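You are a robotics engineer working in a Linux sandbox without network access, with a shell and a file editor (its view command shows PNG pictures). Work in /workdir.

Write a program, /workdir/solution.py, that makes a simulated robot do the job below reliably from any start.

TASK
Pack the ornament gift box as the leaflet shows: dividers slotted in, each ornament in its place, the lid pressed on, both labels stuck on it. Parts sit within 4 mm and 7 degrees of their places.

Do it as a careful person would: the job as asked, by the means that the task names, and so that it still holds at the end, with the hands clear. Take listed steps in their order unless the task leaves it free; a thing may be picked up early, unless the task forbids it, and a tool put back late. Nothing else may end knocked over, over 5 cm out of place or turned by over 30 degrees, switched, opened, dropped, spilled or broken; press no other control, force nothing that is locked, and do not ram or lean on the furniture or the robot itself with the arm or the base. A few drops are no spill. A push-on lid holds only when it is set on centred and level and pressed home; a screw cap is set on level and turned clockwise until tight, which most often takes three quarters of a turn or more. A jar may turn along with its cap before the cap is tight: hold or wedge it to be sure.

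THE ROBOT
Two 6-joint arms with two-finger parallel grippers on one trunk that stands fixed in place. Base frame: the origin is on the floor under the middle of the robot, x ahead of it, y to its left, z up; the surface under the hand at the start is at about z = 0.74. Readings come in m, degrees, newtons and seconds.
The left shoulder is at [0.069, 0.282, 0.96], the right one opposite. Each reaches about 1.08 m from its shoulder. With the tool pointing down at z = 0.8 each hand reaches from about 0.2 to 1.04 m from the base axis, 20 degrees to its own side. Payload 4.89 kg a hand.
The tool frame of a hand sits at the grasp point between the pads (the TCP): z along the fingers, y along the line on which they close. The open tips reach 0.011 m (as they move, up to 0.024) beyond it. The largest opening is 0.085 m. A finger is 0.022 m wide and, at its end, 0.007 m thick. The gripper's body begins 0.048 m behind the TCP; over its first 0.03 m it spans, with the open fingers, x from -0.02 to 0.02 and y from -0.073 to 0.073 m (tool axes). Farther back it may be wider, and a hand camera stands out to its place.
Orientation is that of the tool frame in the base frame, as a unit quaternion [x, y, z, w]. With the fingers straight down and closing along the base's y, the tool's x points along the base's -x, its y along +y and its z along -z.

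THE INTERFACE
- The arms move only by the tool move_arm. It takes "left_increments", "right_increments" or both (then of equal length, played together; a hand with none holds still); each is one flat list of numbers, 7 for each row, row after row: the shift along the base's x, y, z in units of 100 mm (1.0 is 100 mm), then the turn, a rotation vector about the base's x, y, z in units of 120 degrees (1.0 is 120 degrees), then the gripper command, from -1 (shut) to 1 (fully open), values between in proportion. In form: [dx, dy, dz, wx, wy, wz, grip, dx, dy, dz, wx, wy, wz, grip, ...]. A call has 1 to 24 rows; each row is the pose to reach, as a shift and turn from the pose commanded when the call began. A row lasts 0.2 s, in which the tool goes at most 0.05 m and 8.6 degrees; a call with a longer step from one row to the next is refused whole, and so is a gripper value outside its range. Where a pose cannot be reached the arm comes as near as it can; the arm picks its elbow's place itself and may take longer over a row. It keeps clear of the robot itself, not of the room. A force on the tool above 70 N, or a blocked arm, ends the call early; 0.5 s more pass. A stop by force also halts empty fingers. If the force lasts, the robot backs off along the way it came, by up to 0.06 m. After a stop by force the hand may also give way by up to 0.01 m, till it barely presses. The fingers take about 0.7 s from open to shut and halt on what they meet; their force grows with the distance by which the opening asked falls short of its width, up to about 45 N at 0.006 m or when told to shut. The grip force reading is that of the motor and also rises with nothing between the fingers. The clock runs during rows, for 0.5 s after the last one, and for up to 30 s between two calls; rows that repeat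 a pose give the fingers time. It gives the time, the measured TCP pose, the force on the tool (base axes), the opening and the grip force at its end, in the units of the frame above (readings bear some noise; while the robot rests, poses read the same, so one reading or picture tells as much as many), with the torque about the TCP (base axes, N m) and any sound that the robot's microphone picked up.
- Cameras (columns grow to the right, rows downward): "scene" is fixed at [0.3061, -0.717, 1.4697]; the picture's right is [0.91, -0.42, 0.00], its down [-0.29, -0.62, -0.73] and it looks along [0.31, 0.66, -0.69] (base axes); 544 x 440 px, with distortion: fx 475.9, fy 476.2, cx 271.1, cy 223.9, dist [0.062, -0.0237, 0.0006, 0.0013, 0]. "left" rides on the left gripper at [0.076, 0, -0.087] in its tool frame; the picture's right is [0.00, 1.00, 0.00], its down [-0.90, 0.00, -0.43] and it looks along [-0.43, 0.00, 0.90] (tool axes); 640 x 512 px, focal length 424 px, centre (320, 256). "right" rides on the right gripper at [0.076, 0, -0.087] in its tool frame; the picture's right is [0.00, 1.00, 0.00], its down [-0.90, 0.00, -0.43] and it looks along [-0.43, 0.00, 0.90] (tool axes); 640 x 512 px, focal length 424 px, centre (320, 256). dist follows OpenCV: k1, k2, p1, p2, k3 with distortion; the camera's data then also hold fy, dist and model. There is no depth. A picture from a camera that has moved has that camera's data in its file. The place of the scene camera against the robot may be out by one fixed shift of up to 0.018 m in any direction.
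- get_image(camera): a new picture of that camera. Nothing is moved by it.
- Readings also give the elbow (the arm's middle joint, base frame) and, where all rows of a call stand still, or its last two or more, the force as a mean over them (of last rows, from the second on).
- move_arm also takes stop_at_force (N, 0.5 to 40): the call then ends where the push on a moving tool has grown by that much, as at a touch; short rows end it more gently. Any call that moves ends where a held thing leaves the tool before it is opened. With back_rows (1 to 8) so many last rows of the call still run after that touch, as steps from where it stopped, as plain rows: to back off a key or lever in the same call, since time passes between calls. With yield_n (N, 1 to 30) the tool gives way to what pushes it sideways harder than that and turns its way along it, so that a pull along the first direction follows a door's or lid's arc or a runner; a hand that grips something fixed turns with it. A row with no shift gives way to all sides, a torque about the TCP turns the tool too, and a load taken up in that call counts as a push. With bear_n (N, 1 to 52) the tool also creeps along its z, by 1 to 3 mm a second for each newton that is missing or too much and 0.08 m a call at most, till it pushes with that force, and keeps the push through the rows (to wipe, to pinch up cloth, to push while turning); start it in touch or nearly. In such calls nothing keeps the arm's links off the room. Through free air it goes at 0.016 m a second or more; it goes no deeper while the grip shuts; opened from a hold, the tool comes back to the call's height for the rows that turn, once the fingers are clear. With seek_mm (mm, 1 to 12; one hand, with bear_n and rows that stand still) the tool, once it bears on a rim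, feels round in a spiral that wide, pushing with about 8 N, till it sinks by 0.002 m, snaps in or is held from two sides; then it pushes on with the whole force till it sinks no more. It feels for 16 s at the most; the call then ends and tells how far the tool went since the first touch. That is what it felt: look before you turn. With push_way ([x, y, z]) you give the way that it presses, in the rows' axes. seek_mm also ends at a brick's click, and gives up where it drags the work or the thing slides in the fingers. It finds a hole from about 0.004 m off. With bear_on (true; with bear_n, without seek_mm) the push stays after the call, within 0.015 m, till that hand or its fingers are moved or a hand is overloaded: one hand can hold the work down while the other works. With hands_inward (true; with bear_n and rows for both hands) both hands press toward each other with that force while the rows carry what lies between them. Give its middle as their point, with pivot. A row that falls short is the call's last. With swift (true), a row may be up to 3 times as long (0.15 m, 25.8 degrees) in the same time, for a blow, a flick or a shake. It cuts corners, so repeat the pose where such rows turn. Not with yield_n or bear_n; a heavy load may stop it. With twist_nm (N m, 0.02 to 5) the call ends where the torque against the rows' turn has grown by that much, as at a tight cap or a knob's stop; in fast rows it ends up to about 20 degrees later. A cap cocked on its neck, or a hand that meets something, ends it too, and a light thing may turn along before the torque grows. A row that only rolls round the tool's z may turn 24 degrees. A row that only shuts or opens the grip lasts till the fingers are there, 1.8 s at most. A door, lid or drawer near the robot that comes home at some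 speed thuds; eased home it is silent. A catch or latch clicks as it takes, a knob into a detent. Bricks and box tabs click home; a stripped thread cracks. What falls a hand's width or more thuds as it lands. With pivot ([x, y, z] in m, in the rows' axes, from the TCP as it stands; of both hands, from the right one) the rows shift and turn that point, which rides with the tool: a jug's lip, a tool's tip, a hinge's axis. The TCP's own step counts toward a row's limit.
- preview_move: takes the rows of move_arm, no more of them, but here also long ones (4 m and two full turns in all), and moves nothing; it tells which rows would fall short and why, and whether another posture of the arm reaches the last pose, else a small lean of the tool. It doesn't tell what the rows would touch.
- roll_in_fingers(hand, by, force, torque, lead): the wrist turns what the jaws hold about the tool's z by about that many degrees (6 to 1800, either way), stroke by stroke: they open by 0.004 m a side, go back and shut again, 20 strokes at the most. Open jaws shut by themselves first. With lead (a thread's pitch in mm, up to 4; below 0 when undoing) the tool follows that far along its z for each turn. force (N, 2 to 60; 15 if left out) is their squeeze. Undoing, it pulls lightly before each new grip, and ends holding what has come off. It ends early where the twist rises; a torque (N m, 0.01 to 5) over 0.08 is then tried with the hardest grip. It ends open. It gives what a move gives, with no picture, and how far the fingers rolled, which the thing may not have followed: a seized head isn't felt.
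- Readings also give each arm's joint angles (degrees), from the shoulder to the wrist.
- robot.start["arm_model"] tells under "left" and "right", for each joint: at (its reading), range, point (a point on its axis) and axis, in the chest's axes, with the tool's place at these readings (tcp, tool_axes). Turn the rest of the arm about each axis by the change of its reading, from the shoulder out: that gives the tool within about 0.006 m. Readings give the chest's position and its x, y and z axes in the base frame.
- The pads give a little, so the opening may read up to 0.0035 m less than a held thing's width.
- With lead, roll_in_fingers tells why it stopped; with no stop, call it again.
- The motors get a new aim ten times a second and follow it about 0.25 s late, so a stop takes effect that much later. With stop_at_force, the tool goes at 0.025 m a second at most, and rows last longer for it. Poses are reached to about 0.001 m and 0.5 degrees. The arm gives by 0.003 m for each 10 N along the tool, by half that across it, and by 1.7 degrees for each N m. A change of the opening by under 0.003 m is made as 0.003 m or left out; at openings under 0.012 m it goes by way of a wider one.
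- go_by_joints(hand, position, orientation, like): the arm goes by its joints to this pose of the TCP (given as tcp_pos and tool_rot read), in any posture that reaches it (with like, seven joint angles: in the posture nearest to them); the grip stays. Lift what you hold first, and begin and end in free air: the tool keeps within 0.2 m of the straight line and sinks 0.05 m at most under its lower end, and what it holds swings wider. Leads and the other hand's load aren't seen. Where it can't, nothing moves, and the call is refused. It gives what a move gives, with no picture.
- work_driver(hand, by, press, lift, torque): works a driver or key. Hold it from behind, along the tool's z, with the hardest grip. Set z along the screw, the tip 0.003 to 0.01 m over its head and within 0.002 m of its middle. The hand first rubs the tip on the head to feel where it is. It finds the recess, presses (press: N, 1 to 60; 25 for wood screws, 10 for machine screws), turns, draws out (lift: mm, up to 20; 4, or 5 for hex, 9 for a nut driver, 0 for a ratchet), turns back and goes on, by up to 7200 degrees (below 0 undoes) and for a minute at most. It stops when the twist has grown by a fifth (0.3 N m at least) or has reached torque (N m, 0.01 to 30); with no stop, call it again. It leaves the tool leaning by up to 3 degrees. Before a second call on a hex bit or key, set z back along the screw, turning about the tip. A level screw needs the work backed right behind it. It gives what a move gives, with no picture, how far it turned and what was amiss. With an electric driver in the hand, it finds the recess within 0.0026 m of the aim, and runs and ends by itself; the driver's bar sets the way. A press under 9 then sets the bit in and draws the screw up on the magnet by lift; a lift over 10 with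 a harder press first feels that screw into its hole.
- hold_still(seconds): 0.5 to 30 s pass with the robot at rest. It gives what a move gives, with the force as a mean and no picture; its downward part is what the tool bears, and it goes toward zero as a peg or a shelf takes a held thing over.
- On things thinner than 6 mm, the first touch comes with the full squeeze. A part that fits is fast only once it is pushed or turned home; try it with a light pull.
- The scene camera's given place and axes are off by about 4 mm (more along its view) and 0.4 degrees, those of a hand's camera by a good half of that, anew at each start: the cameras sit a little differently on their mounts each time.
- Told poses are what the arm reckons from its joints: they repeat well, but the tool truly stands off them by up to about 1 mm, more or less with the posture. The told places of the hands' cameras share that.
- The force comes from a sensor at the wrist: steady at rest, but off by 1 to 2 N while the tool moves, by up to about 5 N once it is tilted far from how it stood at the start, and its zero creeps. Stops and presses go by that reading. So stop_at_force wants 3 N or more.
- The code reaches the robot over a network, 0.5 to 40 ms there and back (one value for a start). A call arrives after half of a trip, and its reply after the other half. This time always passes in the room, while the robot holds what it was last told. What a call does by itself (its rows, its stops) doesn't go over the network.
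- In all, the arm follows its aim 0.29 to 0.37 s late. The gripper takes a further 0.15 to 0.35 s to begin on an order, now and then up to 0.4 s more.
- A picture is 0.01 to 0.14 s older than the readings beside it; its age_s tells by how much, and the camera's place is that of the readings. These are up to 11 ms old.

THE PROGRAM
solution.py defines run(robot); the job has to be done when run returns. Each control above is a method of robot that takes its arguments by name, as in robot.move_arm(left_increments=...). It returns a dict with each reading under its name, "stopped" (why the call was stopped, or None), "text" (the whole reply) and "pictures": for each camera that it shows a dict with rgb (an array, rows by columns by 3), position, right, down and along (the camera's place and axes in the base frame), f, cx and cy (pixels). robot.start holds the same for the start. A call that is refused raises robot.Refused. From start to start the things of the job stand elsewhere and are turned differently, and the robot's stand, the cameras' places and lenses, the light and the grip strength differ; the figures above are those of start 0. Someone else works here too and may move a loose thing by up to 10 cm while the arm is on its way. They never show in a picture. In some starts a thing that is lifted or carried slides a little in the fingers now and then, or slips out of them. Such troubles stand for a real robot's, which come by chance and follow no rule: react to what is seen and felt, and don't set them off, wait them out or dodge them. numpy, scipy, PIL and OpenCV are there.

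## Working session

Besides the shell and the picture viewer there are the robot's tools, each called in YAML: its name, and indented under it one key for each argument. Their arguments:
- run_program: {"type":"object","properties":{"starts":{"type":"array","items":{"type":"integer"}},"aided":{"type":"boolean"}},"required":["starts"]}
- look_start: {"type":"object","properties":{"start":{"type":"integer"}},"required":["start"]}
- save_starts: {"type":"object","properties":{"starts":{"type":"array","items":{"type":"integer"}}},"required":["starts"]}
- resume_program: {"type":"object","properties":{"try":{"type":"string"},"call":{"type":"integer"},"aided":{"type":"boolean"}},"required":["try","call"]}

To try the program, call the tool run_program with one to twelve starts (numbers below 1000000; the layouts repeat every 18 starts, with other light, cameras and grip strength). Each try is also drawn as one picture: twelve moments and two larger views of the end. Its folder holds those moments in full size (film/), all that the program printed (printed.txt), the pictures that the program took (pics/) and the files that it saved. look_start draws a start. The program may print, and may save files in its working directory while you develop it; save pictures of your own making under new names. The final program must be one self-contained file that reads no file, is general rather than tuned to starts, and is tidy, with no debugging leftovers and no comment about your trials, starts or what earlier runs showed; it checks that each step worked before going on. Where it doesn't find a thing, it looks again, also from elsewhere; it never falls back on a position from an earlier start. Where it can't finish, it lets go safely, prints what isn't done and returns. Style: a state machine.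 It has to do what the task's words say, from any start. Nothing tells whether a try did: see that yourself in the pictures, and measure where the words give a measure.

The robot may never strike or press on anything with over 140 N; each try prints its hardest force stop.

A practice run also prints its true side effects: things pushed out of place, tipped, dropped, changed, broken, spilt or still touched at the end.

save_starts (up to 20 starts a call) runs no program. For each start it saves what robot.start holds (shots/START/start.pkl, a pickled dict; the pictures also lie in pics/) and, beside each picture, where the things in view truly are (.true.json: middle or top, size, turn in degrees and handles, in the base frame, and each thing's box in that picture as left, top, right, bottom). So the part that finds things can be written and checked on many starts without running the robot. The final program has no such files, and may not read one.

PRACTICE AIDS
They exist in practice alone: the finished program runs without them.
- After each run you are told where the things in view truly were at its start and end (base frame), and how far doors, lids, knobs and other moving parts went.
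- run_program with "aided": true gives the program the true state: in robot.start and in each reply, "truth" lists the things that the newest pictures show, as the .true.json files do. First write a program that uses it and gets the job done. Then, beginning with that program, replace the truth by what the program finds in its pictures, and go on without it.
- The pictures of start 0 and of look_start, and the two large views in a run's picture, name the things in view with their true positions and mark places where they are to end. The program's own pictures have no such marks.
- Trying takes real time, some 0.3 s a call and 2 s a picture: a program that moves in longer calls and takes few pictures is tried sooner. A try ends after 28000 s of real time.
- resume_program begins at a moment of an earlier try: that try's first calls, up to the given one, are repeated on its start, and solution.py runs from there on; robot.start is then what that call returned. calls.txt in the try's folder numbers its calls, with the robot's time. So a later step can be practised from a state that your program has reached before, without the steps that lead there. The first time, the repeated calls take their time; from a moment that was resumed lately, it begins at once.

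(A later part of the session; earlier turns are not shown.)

run_program:
  starts: [169,170,171]
  aided: true

```text
start 169: the program ran to its end; ended at 881 s after 427 calls; force stops 0; side effects: none; picture: runs/118_start169/film.png
truly, at the start (base frame, m): large kraft tray middle [0.67, 0.025, 0.762], turned -90.0 degrees; long divider middle [0.794, 0.014, 0.764], turned -95.0 degrees; short divider middle [0.828, 0.011, 0.764], turned -95.0 degrees; short divider middle [0.862, 0.009, 0.764], turned -95.0 degrees; red bauble middle [0.493, 0.402, 0.76], turned -143.0 degrees; red bauble middle [0.663, 0.25, 0.766], turned -90.0 degrees; gold bauble middle [0.409, 0.154, 0.76], turned -32.0 degrees; gold bauble middle [0.643, 0.189, 0.764], turned -60.0 degrees; red yarn ball middle [0.824, 0.358, 0.76], turned 122.0 degrees; red yarn ball middle [0.831, 0.427, 0.76], turned 52.0 degrees; gilded pine cone middle [0.723, 0.37, 0.759], turned 180.0 degrees; gilded pine cone middle [0.723, 0.25, 0.759], turned 0.0 degrees; berry sprig middle [0.527, 0.071, 0.754], turned 9.0 degrees; cinnamon bundle middle [0.737, 0.506, 0.752], turned 39.0 degrees; berry sprig middle [0.817, 0.24, 0.758], turned 97.0 degrees; cinnamon bundle middle [0.994, 0.297, 0.752], turned 141.0 degrees
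truly, at the end (base frame, m): large kraft tray middle [0.666, 0.022, 0.762], turned -91.0 degrees; long divider middle [0.666, 0.021, 0.762], turned -91.0 degrees; short divider middle [0.667, 0.078, 0.762], turned 180.0 degrees; short divider middle [0.665, -0.036, 0.762], turned 179.0 degrees; red bauble middle [0.725, -0.064, 0.763], turned 99.0 degrees; red bauble middle [0.607, 0.11, 0.763], turned -172.0 degrees; gold bauble middle [0.604, -0.063, 0.763], turned 110.0 degrees; gold bauble middle [0.728, 0.108, 0.763], turned -167.0 degrees; red yarn ball middle [0.692, 0.107, 0.76], turned 26.0 degrees; red yarn ball middle [0.639, -0.061, 0.76], turned -40.0 degrees; gilded pine cone middle [0.464, -0.06, 0.754], turned -13.0 degrees; gilded pine cone middle [0.642, 0.106, 0.76], turned -179.0 degrees; berry sprig middle [0.527, 0.071, 0.754], turned 9.0 degrees; cinnamon bundle middle [0.737, 0.506, 0.752], turned 39.0 degrees; berry sprig middle [0.817, 0.24, 0.758], turned 98.0 degrees; cinnamon bundle middle [0.994, 0.297, 0.752], turned 141.0 degrees
Not done: the second pine cone (it met something on the way down)
calls 427 pics 89 t 881.5

start 170: the program ran to its end; ended at 764 s after 371 calls; force stops 0; side effects: none; picture: runs/118_start170/film.png
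truly, at the start (base frame, m): large kraft tray middle [0.662, -0.011, 0.762], turned 5.0 degrees; long divider middle [0.829, -0.058, 0.764], turned -79.0 degrees; short divider middle [0.862, -0.051, 0.764], turned -79.0 degrees; short divider middle [0.896, -0.045, 0.764], turned -79.0 degrees; red bauble middle [0.995, 0.304, 0.76], turned -84.0 degrees; red bauble middle [0.746, 0.421, 0.76], turned -143.0 degrees; gold bauble middle [0.46, 0.215, 0.76], turned 66.0 degrees; gold bauble middle [0.592, 0.232, 0.76], turned 51.0 degrees; red yarn ball middle [0.892, 0.119, 0.756], turned -155.0 degrees; red yarn ball middle [0.488, 0.34, 0.756], turned -113.0 degrees; gilded pine cone middle [0.773, 0.32, 0.759], turned 180.0 degrees; gilded pine cone middle [0.773, 0.2, 0.759], turned 0.0 degrees; berry sprig middle [0.828, 0.324, 0.758], turned 0.0 degrees; cinnamon bundle middle [1.004, 0.39, 0.752], turned 144.0 degrees; berry sprig middle [0.573, 0.432, 0.754], turned -12.0 degrees; cinnamon bundle middle [0.917, 0.214, 0.756], turned 178.0 degrees
truly, at the end (base frame, m): large kraft tray middle [0.663, -0.014, 0.762], turned 5.0 degrees; long divider middle [0.664, -0.014, 0.762], turned -175.0 degrees; short divider middle [0.721, -0.009, 0.762], turned -85.0 degrees; short divider middle [0.606, -0.018, 0.762], turned -86.0 degrees; red bauble middle [0.581, -0.082, 0.763], turned 108.0 degrees; red bauble middle [0.744, 0.053, 0.763], turned 109.0 degrees; gold bauble middle [0.571, 0.04, 0.763], turned 98.0 degrees; gold bauble middle [0.752, -0.068, 0.763], turned -111.0 degrees; red yarn ball middle [0.748, -0.032, 0.76], turned -138.0 degrees; red yarn ball middle [0.578, 0.005, 0.76], turned -88.0 degrees; gilded pine cone middle [0.581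, -0.046, 0.76], turned -85.0 degrees; gilded pine cone middle [0.742, 0.017, 0.76], turned 93.0 degrees; berry sprig middle [0.828, 0.324, 0.758], turned 0.0 degrees; cinnamon bundle middle [1.004, 0.39, 0.752], turned 144.0 degrees; berry sprig middle [0.573, 0.432, 0.754], turned -12.0 degrees; cinnamon bundle middle [0.917, 0.214, 0.756], turned 178.0 degrees
The box is packed.
calls 371 pics 81 t 764.1

start 171: the program ran to its end; ended at 782 s after 375 calls; force stops 0; side effects: none; picture: runs/118_start171/film.png
truly, at the start (base frame, m): large kraft tray middle [0.579, -0.052, 0.762], turned 3.0 degrees; long divider middle [0.774, -0.123, 0.764], turned -108.0 degrees; short divider middle [0.806, -0.133, 0.764], turned -108.0 degrees; short divider middle [0.839, -0.143, 0.764], turned -108.0 degrees; red bauble middle [0.586, 0.366, 0.764], turned -52.0 degrees; red bauble middle [0.85, 0.432, 0.76], turned -161.0 degrees; gold bauble middle [0.624, 0.152, 0.76], turned 83.0 degrees; gold bauble middle [0.496, 0.169, 0.76], turned -129.0 degrees; red yarn ball middle [0.748, 0.091, 0.756], turned -80.0 degrees; red yarn ball middle [0.589, 0.167, 0.76], turned -90.0 degrees; gilded pine cone middle [0.723, 0.32, 0.759], turned 180.0 degrees; gilded pine cone middle [0.723, 0.2, 0.759], turned 0.0 degrees; berry sprig middle [0.914, 0.316, 0.754], turned -24.0 degrees; cinnamon bundle middle [0.787, 0.323, 0.756], turned -74.0 degrees; berry sprig middle [0.778, 0.198, 0.758], turned 0.0 degrees; cinnamon bundle middle [0.837, 0.197, 0.756], turned -90.0 degrees
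truly, at the end (base frame, m): large kraft tray middle [0.578, -0.054, 0.762], turned 3.0 degrees; long divider middle [0.579, -0.054, 0.762], turned -177.0 degrees; short divider middle [0.636, -0.052, 0.762], turned -87.0 degrees; short divider middle [0.522, -0.057, 0.762], turned -88.0 degrees; red bauble middle [0.662, 0.01, 0.763], turned 119.0 degrees; red bauble middle [0.494, -0.119, 0.763], turned -95.0 degrees; gold bauble middle [0.667, -0.111, 0.763], turned -74.0 degrees; gold bauble middle [0.489, 0.002, 0.763], turned -119.0 degrees; red yarn ball middle [0.492, -0.034, 0.76], turned -50.0 degrees; red yarn ball middle [0.663, -0.076, 0.76], turned -62.0 degrees; gilded pine cone middle [0.495, -0.084, 0.76], turned -86.0 degrees; gilded pine cone middle [0.661, -0.026, 0.76], turned 91.0 degrees; berry sprig middle [0.914, 0.316, 0.754], turned -24.0 degrees; cinnamon bundle middle [0.787, 0.323, 0.756], turned -74.0 degrees; berry sprig middle [0.778, 0.198, 0.758], turned 0.0 degrees; cinnamon bundle middle [0.837, 0.197, 0.756], turned -90.0 degrees
The box is packed.
calls 375 pics 82 t 782.0
```

```bash
cd /workdir && cat runs/118_start169/log.txt | cut -c1-200; for s in 170 171; do grep -A12 "^#16" runs/118_start$s/log.txt | head -0; sed -n '/^#16/,$p' runs/118_start$s/log.txt | grep check | cut -c1-200; done; python3 judge.py 118
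```

```text
#0 looking over the table  @0 t=0
   find>check @17 cpu 40
   check>done @38 cpu 37 [ 1.3 -0.3  3.7  0.1  0.1  0. ] [ 0.8  1.6 -3.3 -0.1 -0.2 -0.1] lid Frame(pos=array([ 0.7, -0.3,  0.8]), yaw=np.float64(81.35418980957253), pitch=np.float64(0.0), roll=np.floa
#1 the long divider  @38 t=126
   find>pick @40 cpu 1
   pick>place @48 cpu 2 right lean 0 yaw 86 open 18 w 2.9 
   place>check @61 cpu 2 trayerr [-0.1  0.7  0.1]
   check>done @69 cpu 1 trayerr [0.6 0.8 0.1]
#2 the first short divider  @69 t=176
   find>pick @71 cpu 1
   pick>place @79 cpu 2 right lean 0 yaw 85 open 18 w 2.9 
   place>check @89 cpu 1 trayerr [0.3 0.7 0.1]
   check>done @97 cpu 0 trayerr [-0.3  0.1 -0.3]
#3 the second short divider  @97 t=222
   find>pick @99 cpu 1
   pick>place @108 cpu 2 right lean 0 yaw 85 open 18 w 2.9 
the second short divider: it caught on the way in
   recover>set_aside @116 cpu 0
   set_aside>find @129 cpu 1
   find>pick @138 cpu 32 LOOSE p0 r0 z19 e0.7 t0
   pick>place @147 cpu 1 right lean 0 yaw -30 open 18 w 2.9 
   place>check @157 cpu 0 trayerr [-0.3 -0.2 -0.5]
   check>done @165 cpu 0 trayerr [ 0.5 -0.   0.5]
#4 the first pine cone  @165 t=377
   find>pick @168 cpu 1
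   pick>place @176 cpu 0 left lean 0 yaw 91 open 47 w 29.6 
   place>check @183 cpu 1 trayerr [-0.   0.1  0.6]
   check>correct @185 cpu 1 err [-7.2  7.9  0.4] trayerr [0.1 0.8 0.2] TRUE [-7.3  8.5  0. ] tilt 90
   correct>check @193 cpu 0 shift
   check>correct @195 cpu 1 err [-0.3  7.5  1.9] trayerr [-0.1  1.1  0.1] TRUE [-0.3  7.7  0. ] tilt 90
   correct>check @199 cpu 0 push
   check>done @201 cpu 1 err [ 0.3  1.  -0.1] seen 1.0 -0.1 trayerr [-0.1  0.9  0.2] TRUE [-0.1  0.7  2. ] tilt 90
#5 the second pine cone  @201 t=449
   find>pick @203 cpu 1
   pick>place @212 cpu 0 left lean 0 yaw 90 open 47 w 29.6 
the second pine cone: it met something on the way down
   recover>place @218 cpu 0
the second pine cone: it met something on the way down
   recover>place @223 cpu 0
the second pine cone: it met something on the way down
   recover>place @228 cpu 0
the second pine cone: it met something on the way down
   recover>place @233 cpu 0
the second pine cone: it met something on the way down
   recover>place @238 cpu 0
the second pine cone: it met something on the way down
#6 the first yarn ball  @247 t=527
   find>pick @249 cpu 0
   pick>place @257 cpu 0 left lean 0 yaw 0 open 49 w 26.4 
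   place>check @263 cpu 0 trayerr [0.2 0.6 0.2]
   check>correct @265 cpu 1 err [0.9 9.4 0. ] trayerr [0.1 0.6 0.1] TRUE [0.6 9.7 0. ] tilt 16
   correct>check @269 cpu 0 push
   check>done @271 cpu 1 err [ 1.7 -0.   0. ] seen 1.7 0.0 trayerr [0.  0.9 0.1] TRUE [ 1.4 -0.3  0. ] tilt 16
#7 the second yarn ball  @271 t=573
   find>pick @273 cpu 0
   pick>place @281 cpu 0 left lean 0 yaw 0 open 49 w 26.0 
   place>check @287 cpu 1 trayerr [0.7 1.4 0.2]
   check>correct @289 cpu 1 err [0.2 8.9 0. ] trayerr [0.4 0.9 0.2] TRUE [0.4 8.7 0. ] tilt 16
   correct>check @293 cpu 0 push
   check>done @295 cpu 1 err [0.4 0.8 0. ] seen 0.9 0.0 trayerr [0.3 0.7 0.2] TRUE [0.5 0.7 0. ] tilt 16
#8 the first gold bauble  @295 t=621
   find>pick @297 cpu 0
   pick>set_aside @305 cpu 5 left lean 0 yaw 0 open 51 w 34.8 ASIDE
   set_aside>find @310 cpu 0
   find>pick @312 cpu 0
   pick>place @320 cpu 0 left lean 41 yaw -152 open 51 w 34.8 
   place>check @326 cpu 1 trayerr [-0.   0.5  0.2]
   check>done @328 cpu 1 err [ 3.  -0.8  0. ] seen 3.1 0.0 trayerr [-0.3  0.4  0.2] TRUE [ 4.8 -0.8  0. ] tilt 61
#9 the second gold bauble  @328 t=681
   find>pick @330 cpu 0
   pick>place @338 cpu 0 left lean 48 yaw -44 open 51 w 34.8 
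   place>check @345 cpu 1 trayerr [0.6 0.5 0.2]
   check>done @347 cpu 1 err [ 0.6 -0.2  0. ] seen 0.7 0.0 trayerr [0.7 0.5 0.2] TRUE [-1.8 -0.8  0. ] tilt 51
#10 the first red bauble  @347 t=713
   find>pick @349 cpu 0
   pick>place @357 cpu 1 left lean 48 yaw -14 open 51 w 34.8 
   place>check @363 cpu 1 trayerr [0.5 0.6 0.3]
   check>done @365 cpu 1 err [ 0.3 -0.2  0. ] seen 0.3 0.0 trayerr [0.5 0.5 0.2] TRUE [ 2.7 -0.8  0. ] tilt 50
#11 the second red bauble  @365 t=743
   find>pick @367 cpu 0
   pick>place @376 cpu 1 left lean 38 yaw 31 open 51 w 34.8 
   place>check @382 cpu 1 trayerr [0.4 1.1 0.2]
   check>done @384 cpu 1 err [ 4.7 -0.6  0. ] seen 4.7 0.0 trayerr [0.2 0.9 0.2] TRUE [ 3.3 -0.9  0. ] tilt 39
#16 straightening the first gold bauble  @384 t=775
   find>check @384 cpu 0
   check>correct @388 cpu 1 TRUE [ 3.  -0.5  0.  61. ] cap [57. -2.] ROLL [-2.4  0.1  0. ] trayerr [-0.   0.4  0.2]
   correct>check @392 cpu 0
   check>done @396 cpu 1 seen 1.3 2.8 TRUE [ 1.  -0.5  0.  53. ] cap [52. -2.] trayerr [-0.   0.5  0.2]
#17 straightening the second gold bauble  @396 t=798
   find>check @396 cpu 0
   check>done @402 cpu 1 seen 0.7 1.4 TRUE [ 0.  -0.6  0.  51. ] cap [51. -1.] trayerr [0.6 0.9 0.2]
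#18 straightening the first red bauble  @402 t=813
   find>check @402 cpu 0
   check>done @408 cpu 1 seen 0.3 1.0 TRUE [ 1.3 -1.1  0.  50. ] cap [50. -1.] trayerr [0.4 0.2 0.2]
#19 straightening the second red bauble  @408 t=828
   find>check @408 cpu 0
   check>correct @414 cpu 2 TRUE [-4.7 -1.2  0.  39. ] cap [39. -1.] ROLL [3.9 0.6 0. ] trayerr [0.3 1.1 0.2]
   correct>check @419 cpu 0
   check>done @426 cpu 1 seen 0.9 3.0 TRUE [-0.7 -1.2  0.  51. ] cap [53. -0.] trayerr [0.1 0.3 0.2]
Not done: the second pine cone (it met something on the way down)
calls 427 pics 89 t 881.5
   find>check @323 cpu 0
   check>correct @328 cpu 1 TRUE [ 2.8 -1.3  0.  63. ] cap [58.  1.] ROLL [-2.4  0.   0. ] trayerr [-0.8  0.  -0.6]
   correct>check @332 cpu 0
   check>correct @336 cpu 1 TRUE [ 0.7 -0.5  0.  55. ] cap [56.  1.] ROLL [-1.2 -0.1  0. ] trayerr [-0.4  0.4 -0.6]
   correct>check @340 cpu 0
   check>done @344 cpu 1 seen 1.1 2.2 TRUE [-1.3 -0.6  0.  52. ] cap [52.  1.] trayerr [-0.5  0.4 -0.6]
   find>check @344 cpu 0
   check>done @349 cpu 1 seen 1.6 1.4 TRUE [ 1.7 -0.4  0.  50. ] cap [51. -1.] trayerr [-0.6  0.3 -0.6]
   find>check @349 cpu 0
   check>done @354 cpu 1 seen 2.5 1.0 TRUE [-0.  -0.7  0.  48. ] cap [50.  1.] trayerr [-0.4  0.2 -0.6]
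   find>check @354 cpu 0
   check>correct @359 cpu 1 TRUE [-3.  -0.5  0.  40. ] cap [41.  0.] ROLL [2.7 0.1 0. ] trayerr [-0.4  0.2 -0.6]
   correct>check @364 cpu 0
   check>done @370 cpu 1 seen 0.6 3.2 TRUE [ 1.   0.3  0.  50. ] cap [53.  1.] trayerr [-0.1  0.1 -0.6]
   find>check @333 cpu 0
   check>correct @338 cpu 1 TRUE [ 3.3 -0.1  0.  56. ] cap [56.  2.] ROLL [-2.4 -0.2  0. ] trayerr [ 0.3 -0.8 -0.3]
   correct>check @342 cpu 0
   check>done @348 cpu 1 seen 0.8 5.1 TRUE [ 0.3 -0.2  0.  46. ] cap [45.  1.] trayerr [ 0.1 -1.1 -0.3]
   find>check @348 cpu 0
   check>done @353 cpu 1 seen 1.2 2.0 TRUE [ 0.4 -1.3  0.  50. ] cap [50. -2.] trayerr [ 0.5 -0.4 -0.4]
   find>check @353 cpu 0
   check>done @358 cpu 1 seen 1.4 0.0 TRUE [ 1.  -1.2  0.  49. ] cap [50. -0.] trayerr [ 0.3 -1.1 -0.4]
   find>check @358 cpu 0
   check>correct @363 cpu 1 TRUE [-3. -1.  0. 40.] cap [41.  1.] ROLL [3.  0.1 0. ] trayerr [-0.1 -0.1 -0.4]
   correct>check @368 cpu 0
   check>done @374 cpu 1 seen 0.3 3.6 TRUE [ 1.  -0.2  0.  52. ] cap [53.  2.] trayerr [ 0.7 -0.3 -0.4]
runs/118_start169 unfinished
runs/118_start170 unfinished
runs/118_start171 unfinished
```

```bash
cd /workdir && sed -n '/-- the first pine cone find/,/-- the first yarn ball find/p' runs/118_start169/moves.txt | cut -c1-170; ls runs/118_start169/v0[12]*.pkl | tr '\n' ' '; cat t_v.py
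```

```text
-- the first pine cone find
166 r t381 [ 399.7 -459.8 1079.5] F [ 1.9 -0.5 -1.9] T [ 80. 320.  10.] w 0.0 rows 16 stop None 
167 l t385 [751.4 243.1 867.6] F [-1.3 -0.9  0.7] T [  70. -200.  -80.] w 85.2 rows 14 stop None 
-- the first pine cone pick
169 l t390 [722.5 253.9 825.1] F [-0.5  0.3  0.3] T [-30. -80.  20.] w 85.2 rows 19 stop None 
171 l t391 [722.5 253.9 825.2] F [-0.5  0.3  0.3] T [-40. -80.   0.] w 47.2 rows 2 stop None 
172 l t392 [723.1 254.6 811.9] F [-0.1  0.1  0.7] T [-20. -20.  20.] w 47.2 rows 1 stop None 
173 l t395 [722.5 254.4 777.2] F [-0.5  0.4  0.4] T [-50. -60.  20.] w 47.2 rows 9 stop 6 
174 l t396 [722.5 254.4 777.2] F [-0.4  0.2  0.3] T [-20. -50.  20.] w 29.6 rows 2 stop None 
175 l t398 [722.5 254.4 777.2] F [-0.3  0.3  0.4] T [-50. -30.  30.] w 29.6 rows 2 stop None 
176 l t399 [722.4 254.3 837.2] F [-0.3  0.1 -0.6] T [-10. -40. -10.] w 29.6 rows 6 stop None 
-- the first pine cone place
177 l t404 [646.7 126.8 880.3] F [-0.2 -0.2  0.5] T [ 30. -10.   0.] w 29.6 rows 22 stop None 
178 l t406 [632.5 102.6 860.2] F [-0.9 -0.1  0.2] T [  10. -120.    0.] w 29.6 rows 7 stop None 
180 l t408 [632.2  94.3 828.8] F [-0.6 -0.3  0.7] T [ 40. -80.   0.] w 29.6 rows 1 stop None 
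181 l t411 [632.5  94.3 777.3] F [-1.1 -0.6  1.9] T [110. -70.  10.] w 29.6 rows 14 stop 4 
182 l t413 [632.5  94.2 777.3] F [-0.5 -0.5  0.7] T [ 70. -70.   0.] w 31.6 rows 2 stop None 
183 l t415 [632.   94.2 824. ] F [ 0.5  0.3 -0.1] T [-40.  50. -10.] w 31.6 rows 6 stop None 
-- the first pine cone check
184 l t417 [641.4  59.5 899.3] F [-0.1  0.1 -0.1] T [-10.  10. -20.] w 85.2 rows 8 stop None 
-- the first pine cone correct
186 l t420 [633.3  96.  824.4] F [0.  0.1 0.6] T [-20. -10.   0.] w 32.0 rows 9 stop None 
187 l t423 [633.5  95.9 777.3] F [-0.4 -0.3  0.5] T [ 40. -50.   0.] w 32.0 rows 12 stop 5 
188 l t425 [633.6  95.9 777.3] F [-0.2 -0.5  0.5] T [ 70. -30.  10.] w 29.6 rows 2 stop None 
189 l t426 [633.6  95.9 777.3] F [-0.5 -0.3  0.6] T [ 40. -60.  10.] w 29.6 rows 2 stop None 
190 l t428 [634.3 103.5 780.4] F [-0.2 -0.4  0.8] T [ 60. -40.   0.] w 29.6 rows 7 stop None 
191 l t429 [634.3 103.4 777.5] F [-0.6 -0.4  1. ] T [ 30. -80.   0.] w 29.6 rows 1 stop 4 stopped in row 1 (left hand): the force on the tool changed 
192 l t431 [634.3 103.4 777.5] F [-0.2 -0.3  0.5] T [ 40. -30.  10.] w 31.6 rows 2 stop None 
193 l t432 [634.1 103.3 823.8] F [ 0.  -0.5 -0.2] T [ 80. -10. -20.] w 31.6 rows 6 stop None 
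-- the first pine cone check
194 l t435 [643.3  59.6 899.5] F [ 0.  -0.2  0.3] T [  0.  30. -20.] w 85.2 rows 8 stop None 
-- the first pine cone correct
196 l t439 [602.8 103.4 815.8] F [-0.4  0.5  0.6] T [-70. -70.  10.] w 0.0 rows 10 stop None 
197 l t442 [603.4 103.2 770.8] F [-0.4 -0.4  0.6] T [ 50. -50.  20.] w 0.0 rows 12 stop 5 
198 l t445 [613.4 103.1 770.9] F [-0.1 -0.1  0.5] T [  0. -10.  10.] w 0.0 rows 12 stop None 
199 l t447 [612.4 103.3 821. ] F [-0.6 -0.1 -0.4] T [ 10. -90. -20.] w 0.0 rows 6 stop None 
-- the first pine cone check
200 l t449 [648.8  59.1 898.5] F [-0.3  0.2 -0.1] T [-10. -20. -30.] w 85.2 rows 8 stop None 
-- the second pine cone find
202 l t452 [723.1 346.3 867.2] F [ 0.  -0.1  0.1] T [-10.   0. -20.] w 85.2 rows 11 stop None 
-- the second pine cone pick
204 l t458 [722.9 361.8 879.5] F [-0.4 -0.6  0.3] T [ 90. -60. -20.] w 85.2 rows 22 stop None 
205 l t460 [722.7 364.8 824.7] F [-0.5  0.3  0.5] T [-50. -70.  10.] w 85.2 rows 8 stop None 
207 l t462 [722.7 364.9 824.7] F [-0.6  0.2  0.6] T [-30. -80.  10.] w 47.2 rows 2 stop None 
208 l t463 [722.8 364.9 814.9] F [-0.9 -0.5  0.1] T [  60. -130.    0.] w 47.2 rows 1 stop None 
209 l t465 [723.  364.8 780.3] F [-0.6 -0.4  0.9] T [ 70. -70.  10.] w 47.2 rows 9 stop 6 
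210 l t467 [723.  364.8 780.3] F [-0.4 -0.5  0.5] T [ 80. -70.  10.] w 29.6 rows 2 stop None 
211 l t468 [723.  364.8 780.3] F [-0.4 -0.6  0.4] T [100. -60.   0.] w 29.6 rows 2 stop None 
212 l t470 [722.6 364.9 840.6] F [-0.5 -0.4 -0.4] T [ 50. -60. -20.] w 29.6 rows 5 stop None 
-- the second pine cone place
213 l t475 [700.2   9.9 879.9] F [-0.6 -0.1  0.1] T [ 10. -80. -10.] w 29.6 rows 22 stop None 
214 l t477 [695.6 -57.4 859.9] F [-0.7 -0.6  0.8] T [100. -90.   0.] w 29.6 rows 7 stop None 
216 l t478 [694.6 -64.7 828.5] F [-0.6 -0.5  0.7] T [  60. -100.    0.] w 29.6 rows 1 stop None 
217 l t480 [694.7 -64.5 810. ] F [-0.4 -0.4  0.7] T [ 60. -60. -10.] w 29.6 rows 14 stop 4 stopped in row 7 (left hand): the force on the tool changed 
-- the second pine cone recover
218 l t482 [695.1 -64.7 860.1] F [-0.5 -0.4 -0.4] T [ 60. -70. -20.] w 29.6 rows 5 stop None 
-- the second pine cone place
219 l t483 [695.2 -64.7 860.3] F [-0.8 -0.3  0.5] T [  50. -110.    0.] w 29.6 rows 5 stop None 
221 l t485 [695.5 -64.9 828.9] F [-0.5 -0.3  0.8] T [ 40. -70.  10.] w 29.6 rows 1 stop None 
222 l t487 [695.5 -65.  808.7] F [-0.1 -0.3  0.3] T [ 30. -10.   0.] w 29.6 rows 14 stop 4 stopped in row 7 (left hand): the force on the tool changed 
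-- the second pine cone recover
223 l t488 [695.4 -65.2 859.2] F [-0.5 -0.6 -0.1] T [ 80. -80. -20.] w 29.6 rows 5 stop None 
-- the second pine cone place
224 l t490 [695.4 -65.  860.9] F [-0.2  0.   0.1] T [  0. -20. -20.] w 29.6 rows 5 stop None 
226 l t491 [695.2 -65.1 829.7] F [-0.4  0.1  0.6] T [-10. -60.   0.] w 29.6 rows 1 stop None 
227 l t493 [695.2 -65.5 808.3] F [-0.2 -0.5  0.2] T [ 60. -30.  10.] w 29.6 rows 14 stop 4 stopped in row 8 (left hand): the force on the tool changed 
-- the second pine cone recover
228 l t495 [695.1 -65.4 858.5] F [-0.7 -0.5 -0.1] T [  70. -110.  -20.] w 29.6 rows 5 stop None 
-- the second pine cone place
229 l t497 [694.7 -65.2 860.1] F [-0.2 -0.4  0.8] T [ 50. -30. -10.] w 29.6 rows 5 stop None 
231 l t498 [695.3 -65.1 830.2] F [-0.4 -0.7  0.9] T [100. -90.  10.] w 29.6 rows 1 stop None 
232 l t500 [695.5 -65.  806.6] F [-0.4 -0.4  0.3] T [ 50. -60.   0.] w 29.6 rows 14 stop 4 stopped in row 8 (left hand): the force on the tool changed 
-- the second pine cone recover
233 l t502 [695.1 -65.2 857.1] F [ 0.  -0.6  0.1] T [ 80. -10. -20.] w 29.6 rows 5 stop None 
-- the second pine cone place
234 l t503 [694.9 -64.9 860.3] F [-0.4 -0.4  0.4] T [ 40. -60.   0.] w 29.6 rows 5 stop None 
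236 l t505 [695.6 -65.1 830. ] F [-0.4 -1.2  0.6] T [160. -40.   0.] w 29.6 rows 1 stop None 
237 l t507 [695.5 -65.1 806. ] F [-0.2 -0.4 -0.1] T [ 50. -50. -10.] w 29.6 rows 14 stop 4 stopped in row 8 (left hand): the force on the tool changed 
-- the second pine cone recover
238 l t509 [695.5 -65.2 856.1] F [-0.3 -0.2  0.1] T [ 20. -40.   0.] w 29.6 rows 5 stop None 
-- the second pine cone place
239 l t510 [695.  -65.1 860.2] F [-0.9 -0.9  0.4] T [ 120. -140.   10.] w 29.6 rows 5 stop None 
241 l t512 [695.6 -65.6 829.9] F [-0.6 -0.7 -0.1] T [ 90. -70.   0.] w 29.6 rows 1 stop None 
242 l t514 [695.2 -65.5 804.9] F [-0.4 -0.4  0.5] T [ 90. -20. -20.] w 29.6 rows 14 stop 4 stopped in row 8 (left hand): the force on the tool changed 
243 l t517 [462.9 -40.1 880.5] F [-0.4 -0.5  0.3] T [ 80. -60.  10.] w 29.6 rows 10 stop None 
244 l t522 [463.1 -39.8 793.8] F [-0.6 -0.7  0.6] T [100. -90.  10.] w 29.6 rows 22 stop 4 
245 l t524 [463.2 -39.9 776. ] F [-0.5 -0.5  1.4] T [70.  0. 10.] w 29.6 rows 7 stop 4 stopped in row 7 (left hand): the force on the tool changed 
246 l t525 [463.2 -39.9 776. ] F [-0.2 -0.5  0.5] T [ 60. -20. -10.] w 39.6 rows 2 stop None 
247 l t527 [462.9 -39.9 826.5] F [-0.4 -1.1  0. ] T [160. -70. -20.] w 39.6 rows 6 stop None 
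-- the first yarn ball find
runs/118_start169/v0102.pkl runs/118_start169/v0110.pkl runs/118_start169/v0123.pkl runs/118_start169/v0132.pkl runs/118_start169/v0134.pkl runs/118_start169/v0136.pkl runs/118_start169/v0138.pkl runs/118_start169/v0141.pkl runs/118_start169/v0149.pkl runs/118_start169/v0159.pkl runs/118_start169/v0168.pkl runs/118_start169/v0170.pkl runs/118_start169/v0179.pkl runs/118_start169/v0185.pkl runs/118_start169/v0195.pkl runs/118_start169/v0201.pkl runs/118_start169/v0203.pkl runs/118_start169/v0206.pkl runs/118_start169/v0215.pkl runs/118_start169/v0220.pkl runs/118_start169/v0225.pkl runs/118_start169/v0230.pkl runs/118_start169/v0235.pkl runs/118_start169/v0240.pkl runs/118_start169/v0249.pkl runs/118_start169/v0251.pkl runs/118_start169/v0259.pkl runs/118_start169/v0265.pkl runs/118_start169/v0271.pkl runs/118_start169/v0273.pkl runs/118_start169/v0275.pkl runs/118_start169/v0283.pkl runs/118_start169/v0289.pkl runs/118_start169/v0295.pkl runs/118_start169/v0297.pkl runs/118_start169/v0299.pkl from viz import *
import sys
ims=[]
for a in sys.argv[1:]:
    run,ns=a.split(':')
    fs=sorted(int(f[-8:-4]) for f in glob.glob(f'runs/{run}/v*.pkl'))
    for n in ns.split(','):
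        n=min(k for k in fs if k>=int(n)); im=plain(lv('runs/'+run,n),.7); cv2.putText(im,f'{run[-3:]} {n}',(5,20),0,.6,(0,255,255),2); ims.append(im)
sheet(ims,3)
```

```bash
cd /workdir && python3 t_v.py 118_start169:168,170,179,203,206,215 && cat viz.py
```

```text
from core import *
from geo import lp,gam
def overlay(v,O,f,measure=None,sc=1.5):
    measure=measure or measure_edges
    m=measure(v,O,f); e=misfit(v,O,f,m)
    im=np.clip(cv2.resize(gam(v.rgb[:,:,::-1],0.7)*(0.6+0.4*v.clear[...,None]),None,fx=sc,fy=sc,interpolation=cv2.INTER_CUBIC),0,255).astype(np.uint8)
    px,_,_,seen=O.in_view(v,f.pos,f.axes)
    for p in px[seen]: cv2.circle(im,tuple(((p+.5)*sc-.5).round().astype(int)),1,(255,0,0),-1)
    for p,x in zip(m[1],e): cv2.circle(im,tuple(((p+.5)*sc-.5).round().astype(int)),1,(0,255,0) if abs(x)<.8 else (0,0,255),-1)
    return im
def sheet(ims,n,f='tmp/a.png'):
    ims=list(ims)
    while len(ims)%n: ims.append(ims[0]*0)
    cv2.imwrite(f,np.vstack([np.hstack(ims[i:i+n]) for i in range(0,len(ims),n)]))
import pickle,glob
np.set_printoptions(precision=3,suppress=True,linewidth=200)
def lv(run,n):
    d=pickle.load(open(glob.glob(f'/workdir/runs/{run:03d}_*')[0]+f'/v{n:04d}.pkl','rb')) if isinstance(run,int) else pickle.load(open(f'{run}/v{n:04d}.pkl','rb'))
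    v=View(d,d['opening'],d['mount'],d['grey']); v.d=d; v.truth=d['truth']; v.pose=Pose(*d['pose']); v.tray=d['tray'] and Frame(*d['tray']); return v
def ttray(v):
    t=[x for x in v.truth or [] if 'kraft tray' in x['name']]
    return t and Frame(at_height(t[0]['centre'],RIM),v.tray.yaw+wrap(t[0]['yaw']-v.tray.yaw,180))
def plain(v,sc=1.0): return np.clip(cv2.resize(gam(v.rgb[:,:,::-1],0.7),None,fx=sc,fy=sc,interpolation=cv2.INTER_CUBIC),0,255).astype(np.uint8)
def dots(im,v,pts,col=(0,255,0),sc=1.0,r=1):
    for p in v.project(np.atleast_2d(pts)): cv2.circle(im,tuple(((p+.5)*sc-.5).round().astype(int)),r,col,-1)
    return im
```

View /workdir/tmp/a.png

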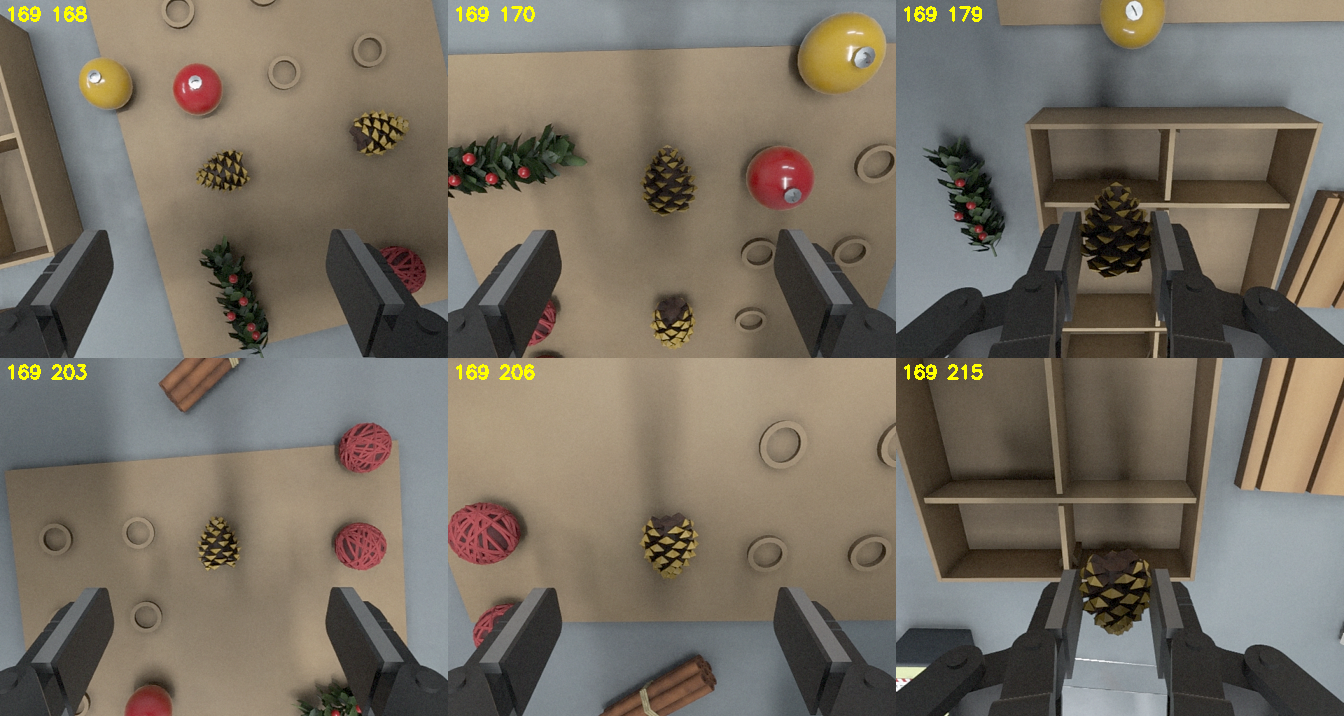

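```bash
cd /workdir && sed -n 1,204p src/27_ornaments.py; diff tmp/src_115/55_ornament.py src/55_ornament.py | head -60
```

```text
# ------------------------------------------------------------------ seeing ornaments

@dataclass
class Shape:
    """An ornament as a body of revolution about its own x, lying on its side."""
    colour: str
    profile: list          # (place along x, radius) in millimetres
    rest: float            # height of its middle over what it lies on
    rough: bool = None     # tells it from the other round thing of its colour
    gaps: float = 0.0      # size of the gaps between its coloured parts

    @cached_property
    def points(self):
        angles = np.radians(np.arange(0, 360, 10))
        return MM * np.array([(s, r * np.cos(a), r * np.sin(a)) for s, r in self.profile for a in angles])

    @property
    def half(self):
        return self.points.max(0)


def ball(radius):
    return [(radius * np.cos(a), radius * np.sin(a)) for a in np.radians(np.arange(0, 181, 10))]


SHAPES = {
    "red": Shape("red", ball(17.5), 0.0175, False),
    "gold": Shape("gold", ball(17.5), 0.0175, False),
    "yarn": Shape("red", ball(16.5), 0.016, True),
    "cone": Shape("gold", [(-19.5, 6), (-14.5, 13), (-6.5, 15.5), (1.5, 14), (10.5, 9), (17.5, 2)],
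                  0.0148, True, 0.008),
    "cinnamon": Shape("brown", [(-50, 13), (50, 13)], 0.012, gaps=0.011),
    "sprig": Shape("green", [(-48, 5), (-36, 12), (0, 14), (28, 13), (40, 5)], 0.014, gaps=0.007),
    "bow": Shape("red", ball(22.5), 0.04, True, 0.006),
}
BERRIES = MM * np.array([(-19.3, 3.4, 11), (-1.5, 4.2, 11), (5.1, -7.3, 11), (17.8, 3.2, 11), (24.3, 3.5, 11)])
SPECKS = {"brown": 0.003, "gold": 0.0013}       # size of the stray bits of these colours on the tray
SIZE_PLAY = 0.5                                 # by how many millimetres a silhouette may seem too large or small
BAUBLES = ("red", "gold")
BALLS = BAUBLES + ("yarn",)


@dataclass(eq=False)
class Thing:
    kind: str
    frame: Frame
    blur: float = 1.0      # the less, the better it was seen

    def covers(self, point):
        """Whether a point lies within its outline, as seen from above."""
        return (np.abs((point - self.frame.pos) @ spin(self.frame.yaw)) <= SHAPES[self.kind].half)[:2].all()

    def extent(self):
        """Points round its outline."""
        half = SHAPES[self.kind].half
        return self.frame.place(corners((-half[0], 0, half[0]), (-half[1], half[1]), (0.0,)))


def disc(size):
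    return cv2.getStructuringElement(cv2.MORPH_ELLIPSE, (int(size) | 1,) * 2)


def solid(view, shape, point, tipped=False):
    """The mask of a shape's colour, with its gaps filled as is right for a thing at that point.
    A cone that is tipped shows much of its dark core."""
    mask = view.colours[shape.colour].astype(np.uint8)
    if shape.colour in SPECKS:
        mask = cv2.morphologyEx(mask, cv2.MORPH_OPEN, disc(SPECKS[shape.colour] * view.scale(point)))
    if tipped and shape is SHAPES["cone"]:
        mask |= cv2.dilate(mask, disc(0.024 * view.scale(point))) & view.colours["dark"]
    return cv2.morphologyEx(mask, cv2.MORPH_CLOSE, disc(max(shape.gaps, 0.002) * view.scale(point)))


def is_rough(view, point):
    """Whether a round thing shows dark gaps all over."""
    offsets = 0.011 * view.scale(point) * np.dstack(np.meshgrid(*[span(1, 0.05)] * 2))
    patch = cv2.GaussianBlur(np.log(view.sample(view.rgb[..., 0], view.project(point) + offsets) + 10), (0, 0), 1)
    return np.median(cv2.morphologyEx(patch, cv2.MORPH_BLACKHAT, disc(9))) > 0.01


def stencil(shape, yaw, cell):
    """A kernel that gives the share of a shape that is coloured, less half that of its surround."""
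    offsets = span(shape.half[0] + 0.012, cell)
    local = np.dstack([*np.meshgrid(offsets, offsets, indexing="ij"), np.zeros((len(offsets),) * 2)]) @ spin(yaw)
    places, radii = MM * np.array(sorted(shape.profile)).T
    inside = np.abs(local[..., 1]) < np.interp(local[..., 0], places, radii, left=-1, right=-1) - MM
    margin, around = (cv2.dilate(inside.astype(np.uint8), disc(2 * w / cell)) > 0 for w in (0.005, 0.01))
    around &= ~margin
    return (inside / inside.sum() - 0.5 * around / around.sum()).astype(np.float32)


def level_grid(xs, ys, z):
    return np.dstack([*np.meshgrid(xs, ys, indexing="ij"), np.full((len(xs), len(ys)), z)])


def spot_in_plan(plan, grid, shape, cell):
    """Score and frame of each place where the plan of a colour, drawn on a grid, shows a shape."""
    yaws = np.arange(0, 180, 7.5) if shape.half[0] > 0.03 else [0.0]
    scores = np.array([cv2.filter2D(plan, -1, stencil(shape, yaw, cell)) for yaw in yaws])
    best = scores.max(0)
    return [(best[i, j], Frame(grid[i, j], float(yaws[scores[:, i, j].argmax()])))
            for i, j in np.argwhere((best > 0.5) & (best == cv2.dilate(best, disc(0.02 / cell))))]


def spot_in_space(views, shape, point, cell=0.002):
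    """Frames round a point, at any height, where pictures from several sides agree on a shape; the plainest first."""
    masks, found = [solid(view, shape, point, True).astype(np.float32) for view in views], []
    for z in TABLE + shape.rest + np.arange(0, 0.056, 0.004):
        grid = level_grid(point[0] + span(0.17, cell), point[1] + span(0.17, cell), z)
        seen = np.array([view.sees(grid) for view in views])
        shares = np.array([view.sample(mask, view.project(grid)) for view, mask in zip(views, masks)])
        plan = ((shares * seen).sum(0) / np.maximum(seen.sum(0), 2)) ** 2
        found += spot_in_plan(plan.astype(np.float32), grid, shape, cell)
    frames = []
    for _, frame in sorted(found, key=lambda f: -f[0]):
        if all(length(frame.pos - other.pos) > 0.027 for other in frames):
            frames.append(frame)
    return [frame for frame in frames if shape.rough is None
            or np.mean([shape.rough == is_rough(view, frame.pos) for view in views]) > 0.5]


def spot_ornaments(view, level=TABLE + 0.017, cell=0.002):
    """All that looks like an ornament in a picture, the plainest first."""
    rows, columns = view.clear.shape
    covered = view.on_level(corners((0, columns), (0, rows), (0,))[:, :2], level)
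    low, high = np.maximum(covered.min(0)[:2], (0.15, -0.75)), np.minimum(covered.max(0)[:2], (1.3, 0.8))
    grid = level_grid(np.arange(low[0], high[0], cell), np.arange(low[1], high[1], cell), level)
    pixels = view.project(grid)
    seen, found = view.lookup(view.clear, pixels), []
    for kind, shape in SHAPES.items():
        mask = solid(view, shape, view.on_level(view.centre, level)).astype(np.float32)
        for score, frame in spot_in_plan(view.sample(mask, pixels) * seen, grid, shape, cell):
            if shape.rough is None or shape.rough == is_rough(view, frame.pos):
                found.append((score, Thing(kind, frame)))
    things = []
    for _, thing in sorted(found, key=lambda f: -f[0]):
        if all((np.abs(t.frame.local(thing.frame.pos)) > SHAPES[t.kind].half + 0.006).any() for t in things):
            thing.blur = length(view.pos - thing.frame.pos) + (not view.sees(thing.extent()).all())
            things.append(thing)
    return things


def depth_outside(mask):
    """For each pixel, how far it lies outside the mask; negative inside."""
    outside, inside = (cv2.distanceTransform(m, cv2.DIST_L2, cv2.DIST_MASK_PRECISE) for m in (1 - mask, mask))
    return cv2.GaussianBlur(np.where(mask > 0, 0.5 - inside, outside - 0.5), (0, 0), 1)


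def silhouette(view, points, count=90):
    """Points at even steps along the outline that a convex body shows."""
    pixels = view.project(points)
    ring = cv2.convexHull(pixels.astype(np.float32), returnPoints=False)[:, 0]
    ring = np.r_[ring, ring[0]]
    run = np.r_[0, np.cumsum(np.linalg.norm(np.diff(pixels[ring], axis=0), axis=1))]
    steps = np.linspace(0, run[-1], count, endpoint=False)
    return np.column_stack([np.interp(steps, run, values) for values in points[ring].T])


def fit_ornament(views, kind, frame, yaw_play=50.0, z_play=1.0, pitch_play=0.0):
    """Fits an ornament's silhouette: the share of it that agrees, and its frame.
    The plays tell by how many degrees and millimetres the given frame may be out."""
    plays = np.array([play for play in (50.0, 50.0, yaw_play, z_play, pitch_play, SIZE_PLAY) if play])
    shape, start, change = SHAPES[kind], frame, np.zeros(len(plays))
    maps = [depth_outside(solid(view, shape, frame.pos, pitch_play or frame.pitch)) / (MM * view.scale(frame.pos))
            for view in views]
    stiffness = np.repeat(1 / plays, 8) / 8 ** 0.5
    for loss, scale in (("soft_l1", 2.0), ("soft_l1", 1.0), ("cauchy", 1.0), ("cauchy", 1.0)):
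        rims = [silhouette(view, frame.place(shape.points)) for view in views]
        rims = [frame.local(rim[view.sees(rim)]) for view, rim in zip(views, rims)]

        def errors(x):
            moved = start.moved(x[:-1])
            parts = [map_coordinates(m, v.project(moved.place(rim)).T[::-1], order=1, mode="nearest") - x[-1]
                     for v, m, rim in zip(views, maps, rims)]
            return np.concatenate(parts + [stiffness * np.repeat(x, 8)])

        result = least_squares(errors, change, loss=loss, f_scale=scale, ftol=1e-3)
        change, frame = result.x, start.moved(result.x[:-1])
    misses = np.abs(result.fun[:-len(stiffness)])
    filled = share_on(views, [depths < 0 for depths in maps], frame.place(0.6 * shape.points))
    return filled * (misses < 1 + shape.gaps / 0.005).sum() / max(len(misses), 30), frame


def match_berries(views, frame):
    """The frame of a sprig by its berries, from that of its silhouette; None unless they are on top."""
    maps = [cv2.GaussianBlur(v.colours["red"].astype(np.float32), (0, 0), 0.0015 * v.scale(frame.pos)) for v in views]
    best = (0.0, frame)
    for reach, step, yaws in ((0.012, 0.0015, np.r_[span(12, 3), 180 + span(12, 3)]), (0.002, 0.0005, span(3, 0.5))):
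        heights = span(reach / 3, step) if len(views) > 1 else (0.0,)
        spots = best[1].pos + corners(span(reach, step), span(reach, step), heights)
        for yaw in best[1].yaw + yaws:
            berries = spots[:, None] + BERRIES @ spin(yaw).T
            score = np.mean([v.sample(m, v.project(berries)).mean(1) for v, m in zip(views, maps)], 0)
            if score.max() > best[0]:
                best = (float(score.max()), Frame(spots[score.argmax()], float(yaw)))
    off_middle = abs(frame.local(best[1].pos)[1])
    return best[1] if best[0] - 15 * off_middle > 0.61 else None


def berry_side(view, frame):
    """The level direction in which a sprig's berries point; None if they are on top."""
    if match_berries([view], frame):
36c36,37
< CAP_TILT = 48.5       # a little less than in the leaflet: the cap's weight rolls the ball on
---
> CAP_TILT = 50.0       # toward the nearer end of the tray
> CAP_SAG = 1.5         # by how many degrees the cap's weight rolls the ball on as it lands
54d54
<         self.home = None        # where in the tray a bauble is to stay: rolling it nearer would turn its cap too far
190c190
<                 axes = np.column_stack([np.cross(across, cap), across, cap]) @ turn([0.0, -CAP_TILT, 0.0])
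---
>                 axes = np.column_stack([np.cross(across, cap), across, cap]) @ turn([0.0, CAP_SAG - CAP_TILT, 0.0])
347a348,349
>         if self.kind == "sprig":
>             frame = match_berries([view], frame) or frame
405,408c407
<         distance, goal = np.hypot(along, across), bench.in_tray(self.place_in_tray).pos
<         near = goal + (frame.pos - goal) * 2 / max(distance, 2)
<         self.home = bench.tray.local(near if distance < 4.5 else self.set_down().pos)
<         self.judge(distance, turned)
---
>         self.judge(np.hypot(along, across), turned)
427a427,428
>         if self.kind == "sprig" and abs(along) > 2.5 and tries < 5:
>             return self.slide
440a442,449
>     def slide(self):
>         """Slides it along its cell, under the finger tips."""
>         stroke = -self.error(self.lying)[0] * MM * heading(self.bench.tray.yaw)
>         if not self.drag(self.lying.pos + self.shape.rest * UP, self.bench.tray.yaw + 90, stroke, True):
>             raise Trouble("no arm can slide it")
>         self.lying, self.pushed_to = replace(self.lying, pos=self.lying.pos + stroke), None
>         return State.CHECK
> 
507a517,520
>         self.shift = None
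> 
>     def goal(self):
>         return self.bench.in_tray(self.bauble.place_in_tray)
510,511c523,524
<         bench, bauble = self.bench, self.bauble
<         if (bauble.kind, bauble.place_in_tray) not in bench.packed:
---
>         bauble = self.bauble
>         if (bauble.kind, bauble.place_in_tray) not in self.bench.packed:
513c526
<         bauble.lying, bauble.flaw = bench.in_tray(bauble.place_in_tray), None
---
>         bauble.lying, bauble.flaw = self.goal(), None
516,517c529,545
<     def way_back(self):
<         return flat(self.bench.tray.place(self.bauble.home) - self.bauble.lying.pos)
---
>     def see_cap(self):
>         """The direction of its cap; None unless that shows from the side to which it should point."""
>         bauble, yaw = self.bauble, self.goal().yaw
>         with suppress(Trouble):
>             view = self.bench.look_at(bauble.lying.pos + 0.05 * heading(yaw), 0.18, yaws=yaw + 180 + span(75, 15))
>             frame = bauble.measure([view], bauble.lying, z_play=0.01)
>             return frame and fit_cap(view, bauble.kind, Frame(frame.pos, yaw, CAP_TILT))
>         return None
```

```bash
cd /workdir && cat src/20_view.py
```

```text
# ------------------------------------------------------------------ pictures

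class View:
    """A picture of a hand camera, with that camera's place."""

    def __init__(self, picture, opening, mount, grey=None):
        self.grey = grey
        self.rgb = picture["rgb"].astype(np.float32)
        self.f = picture["f"]
        self.centre = np.array([picture["cx"], picture["cy"]])
        self.told_pos = np.array(picture["position"], float)
        axes = np.column_stack([picture["right"], picture["down"], picture["along"]])
        self.told_axes = Rotation.from_matrix(axes).as_matrix()
        self.remount(mount)
        self.clear = self._beside_fingers(opening)
        self.hidden_below = np.zeros((1, 1))        # heights, for each pixel or for all
        self.smooth = cv2.GaussianBlur(self.rgb, (0, 0), 0.7)

    def remount(self, mount):
        """Applies the camera's error on its mount: shift (mm) and turn (degrees)."""
        self.pos = self.told_pos + self.told_axes @ mount[:3] * MM
        self.axes = self.told_axes @ turn(mount[3:])

    def _beside_fingers(self, opening):
        tool_to_camera = np.array([[0.0, 1.0, 0.0], [-0.902, 0.0, -0.431], CAMERA_ALONG])
        tip, half = tip_reach(opening), opening / 2
        pad = corners((-0.011, 0.011), (half, half + 0.013), (tip - 0.04, tip))
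        links = np.vstack([corners((-0.014, 0.014), (half, half + 0.03), (tip - 0.04,)),
                           corners((-0.02, 0.02), (0.02, 0.07), (-0.07,))])
        hidden = np.zeros(self.rgb.shape[:2], np.uint8)
        for part, side in itertools.product((pad, links), (1, -1)):
            seen = (part * [1, side, 1] - CAMERA_AT) @ tool_to_camera.T
            pixels = self.centre + self.f * seen[:, :2] / seen[:, 2:]
            cv2.fillConvexPoly(hidden, cv2.convexHull(pixels.astype(np.int32)), 1)
        hidden = cv2.dilate(hidden, np.ones((25, 25), np.uint8))
        hidden[:3], hidden[-3:], hidden[:, :3], hidden[:, -3:] = 1, 1, 1, 1
        return hidden == 0

    def project(self, points):
        seen = (np.asarray(points) - self.pos) @ self.axes
        return self.centre + self.f * seen[..., :2] / np.maximum(seen[..., 2:], 1e-3)

    def rays(self, pixels):
        offsets = (np.asarray(pixels, float) - self.centre) / self.f
        rays = np.concatenate([offsets, np.ones_like(offsets[..., :1])], -1) @ self.axes.T
        return rays / np.linalg.norm(rays, axis=-1, keepdims=True)

    def on_level(self, pixels, z):
        rays = self.rays(pixels)
        return self.pos + rays * (z - self.pos[2]) / np.minimum(rays[..., 2:], -1e-3)

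    def lookup(self, image, pixels):
        """Values of the nearest pixels; outside the picture, those of its border."""
        columns = np.clip(np.rint(pixels[..., 0]), 0, image.shape[1] - 1).astype(int)
        rows = np.clip(np.rint(pixels[..., 1]), 0, image.shape[0] - 1).astype(int)
        return image[rows, columns]

    def sees(self, points):
        pixels = self.project(points)
        return self.lookup(self.clear, pixels) & (np.asarray(points)[..., 2] > self.lookup(self.hidden_below, pixels))

    def sample(self, image, pixels):
        """Values between the pixels."""
        count = pixels.size // 2
        grid = np.zeros((count // 1024 + 1, 1024, 2), np.float32)
        grid.reshape(-1, 2)[:count] = pixels.reshape(-1, 2)
        values = cv2.remap(image, grid, None, cv2.INTER_LINEAR, borderMode=cv2.BORDER_REPLICATE)
        return values.reshape(-1, *image.shape[2:])[:count].reshape(pixels.shape[:-1] + image.shape[2:])

    def scale(self, point):
        """Pixels to a metre at a point."""
        return self.f / ((point - self.pos) @ self.axes[:, 2])

    @cached_property
    def colours(self):
        """Masks of the colours that stand out from both the grey table and kraft card."""
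        logs = np.log(self.smooth + 4) - self.grey
        warm, blue = logs[..., 0] - logs[..., 1], logs[..., 2] - logs[..., 1]
        redness, light = warm + 0.8 * blue, logs.max(-1)
        glare = (self.smooth[..., :2].min(-1) > 249) & (self.smooth[..., 2] < 248)
        return {"red": redness > 0.55,
                "brown": (redness > 0.11) & (redness <= 0.55) & (blue < -0.1),
                "dark": (redness < 0.4) & (np.abs(redness) > 0.06) & (warm > 0.15) & (light < -0.45),
                "gold": (redness < -0.15) & (warm > 0.06),
                "green": (redness < -0.13) & (warm <= 0.06) & (light < -0.25),
                "lime": (redness < -0.13) & (warm <= 0.06) & (light > 0.1) | glare,
                "kraft": (np.abs(redness) < 0.11) & (blue < -0.14),
                "silver": (np.abs(warm) < 0.13) & (np.abs(blue) < 0.2)}


def share_on(views, masks, points):
    """The share of these points that the views see on their masks."""
    hits = [view.lookup(mask, view.project(points[view.sees(points)])) for view, mask in zip(views, masks)]
    return np.concatenate(hits + [[0]]).mean()


def table_grey(views):
    """The logarithm of the bare table's colour, as one camera sees it."""
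    spots = corners(np.arange(0.35, 0.95, 0.005), np.arange(-0.5, 0.55, 0.005), (TABLE,))
    logs = np.vstack([np.log(v.lookup(v.smooth, v.project(spots[v.sees(spots)])) + 4) for v in views])
    coolness = logs[:, 2] - logs[:, 0]
    return np.median(logs[np.abs(coolness - np.percentile(coolness, 85)) < 0.08], 0)
```

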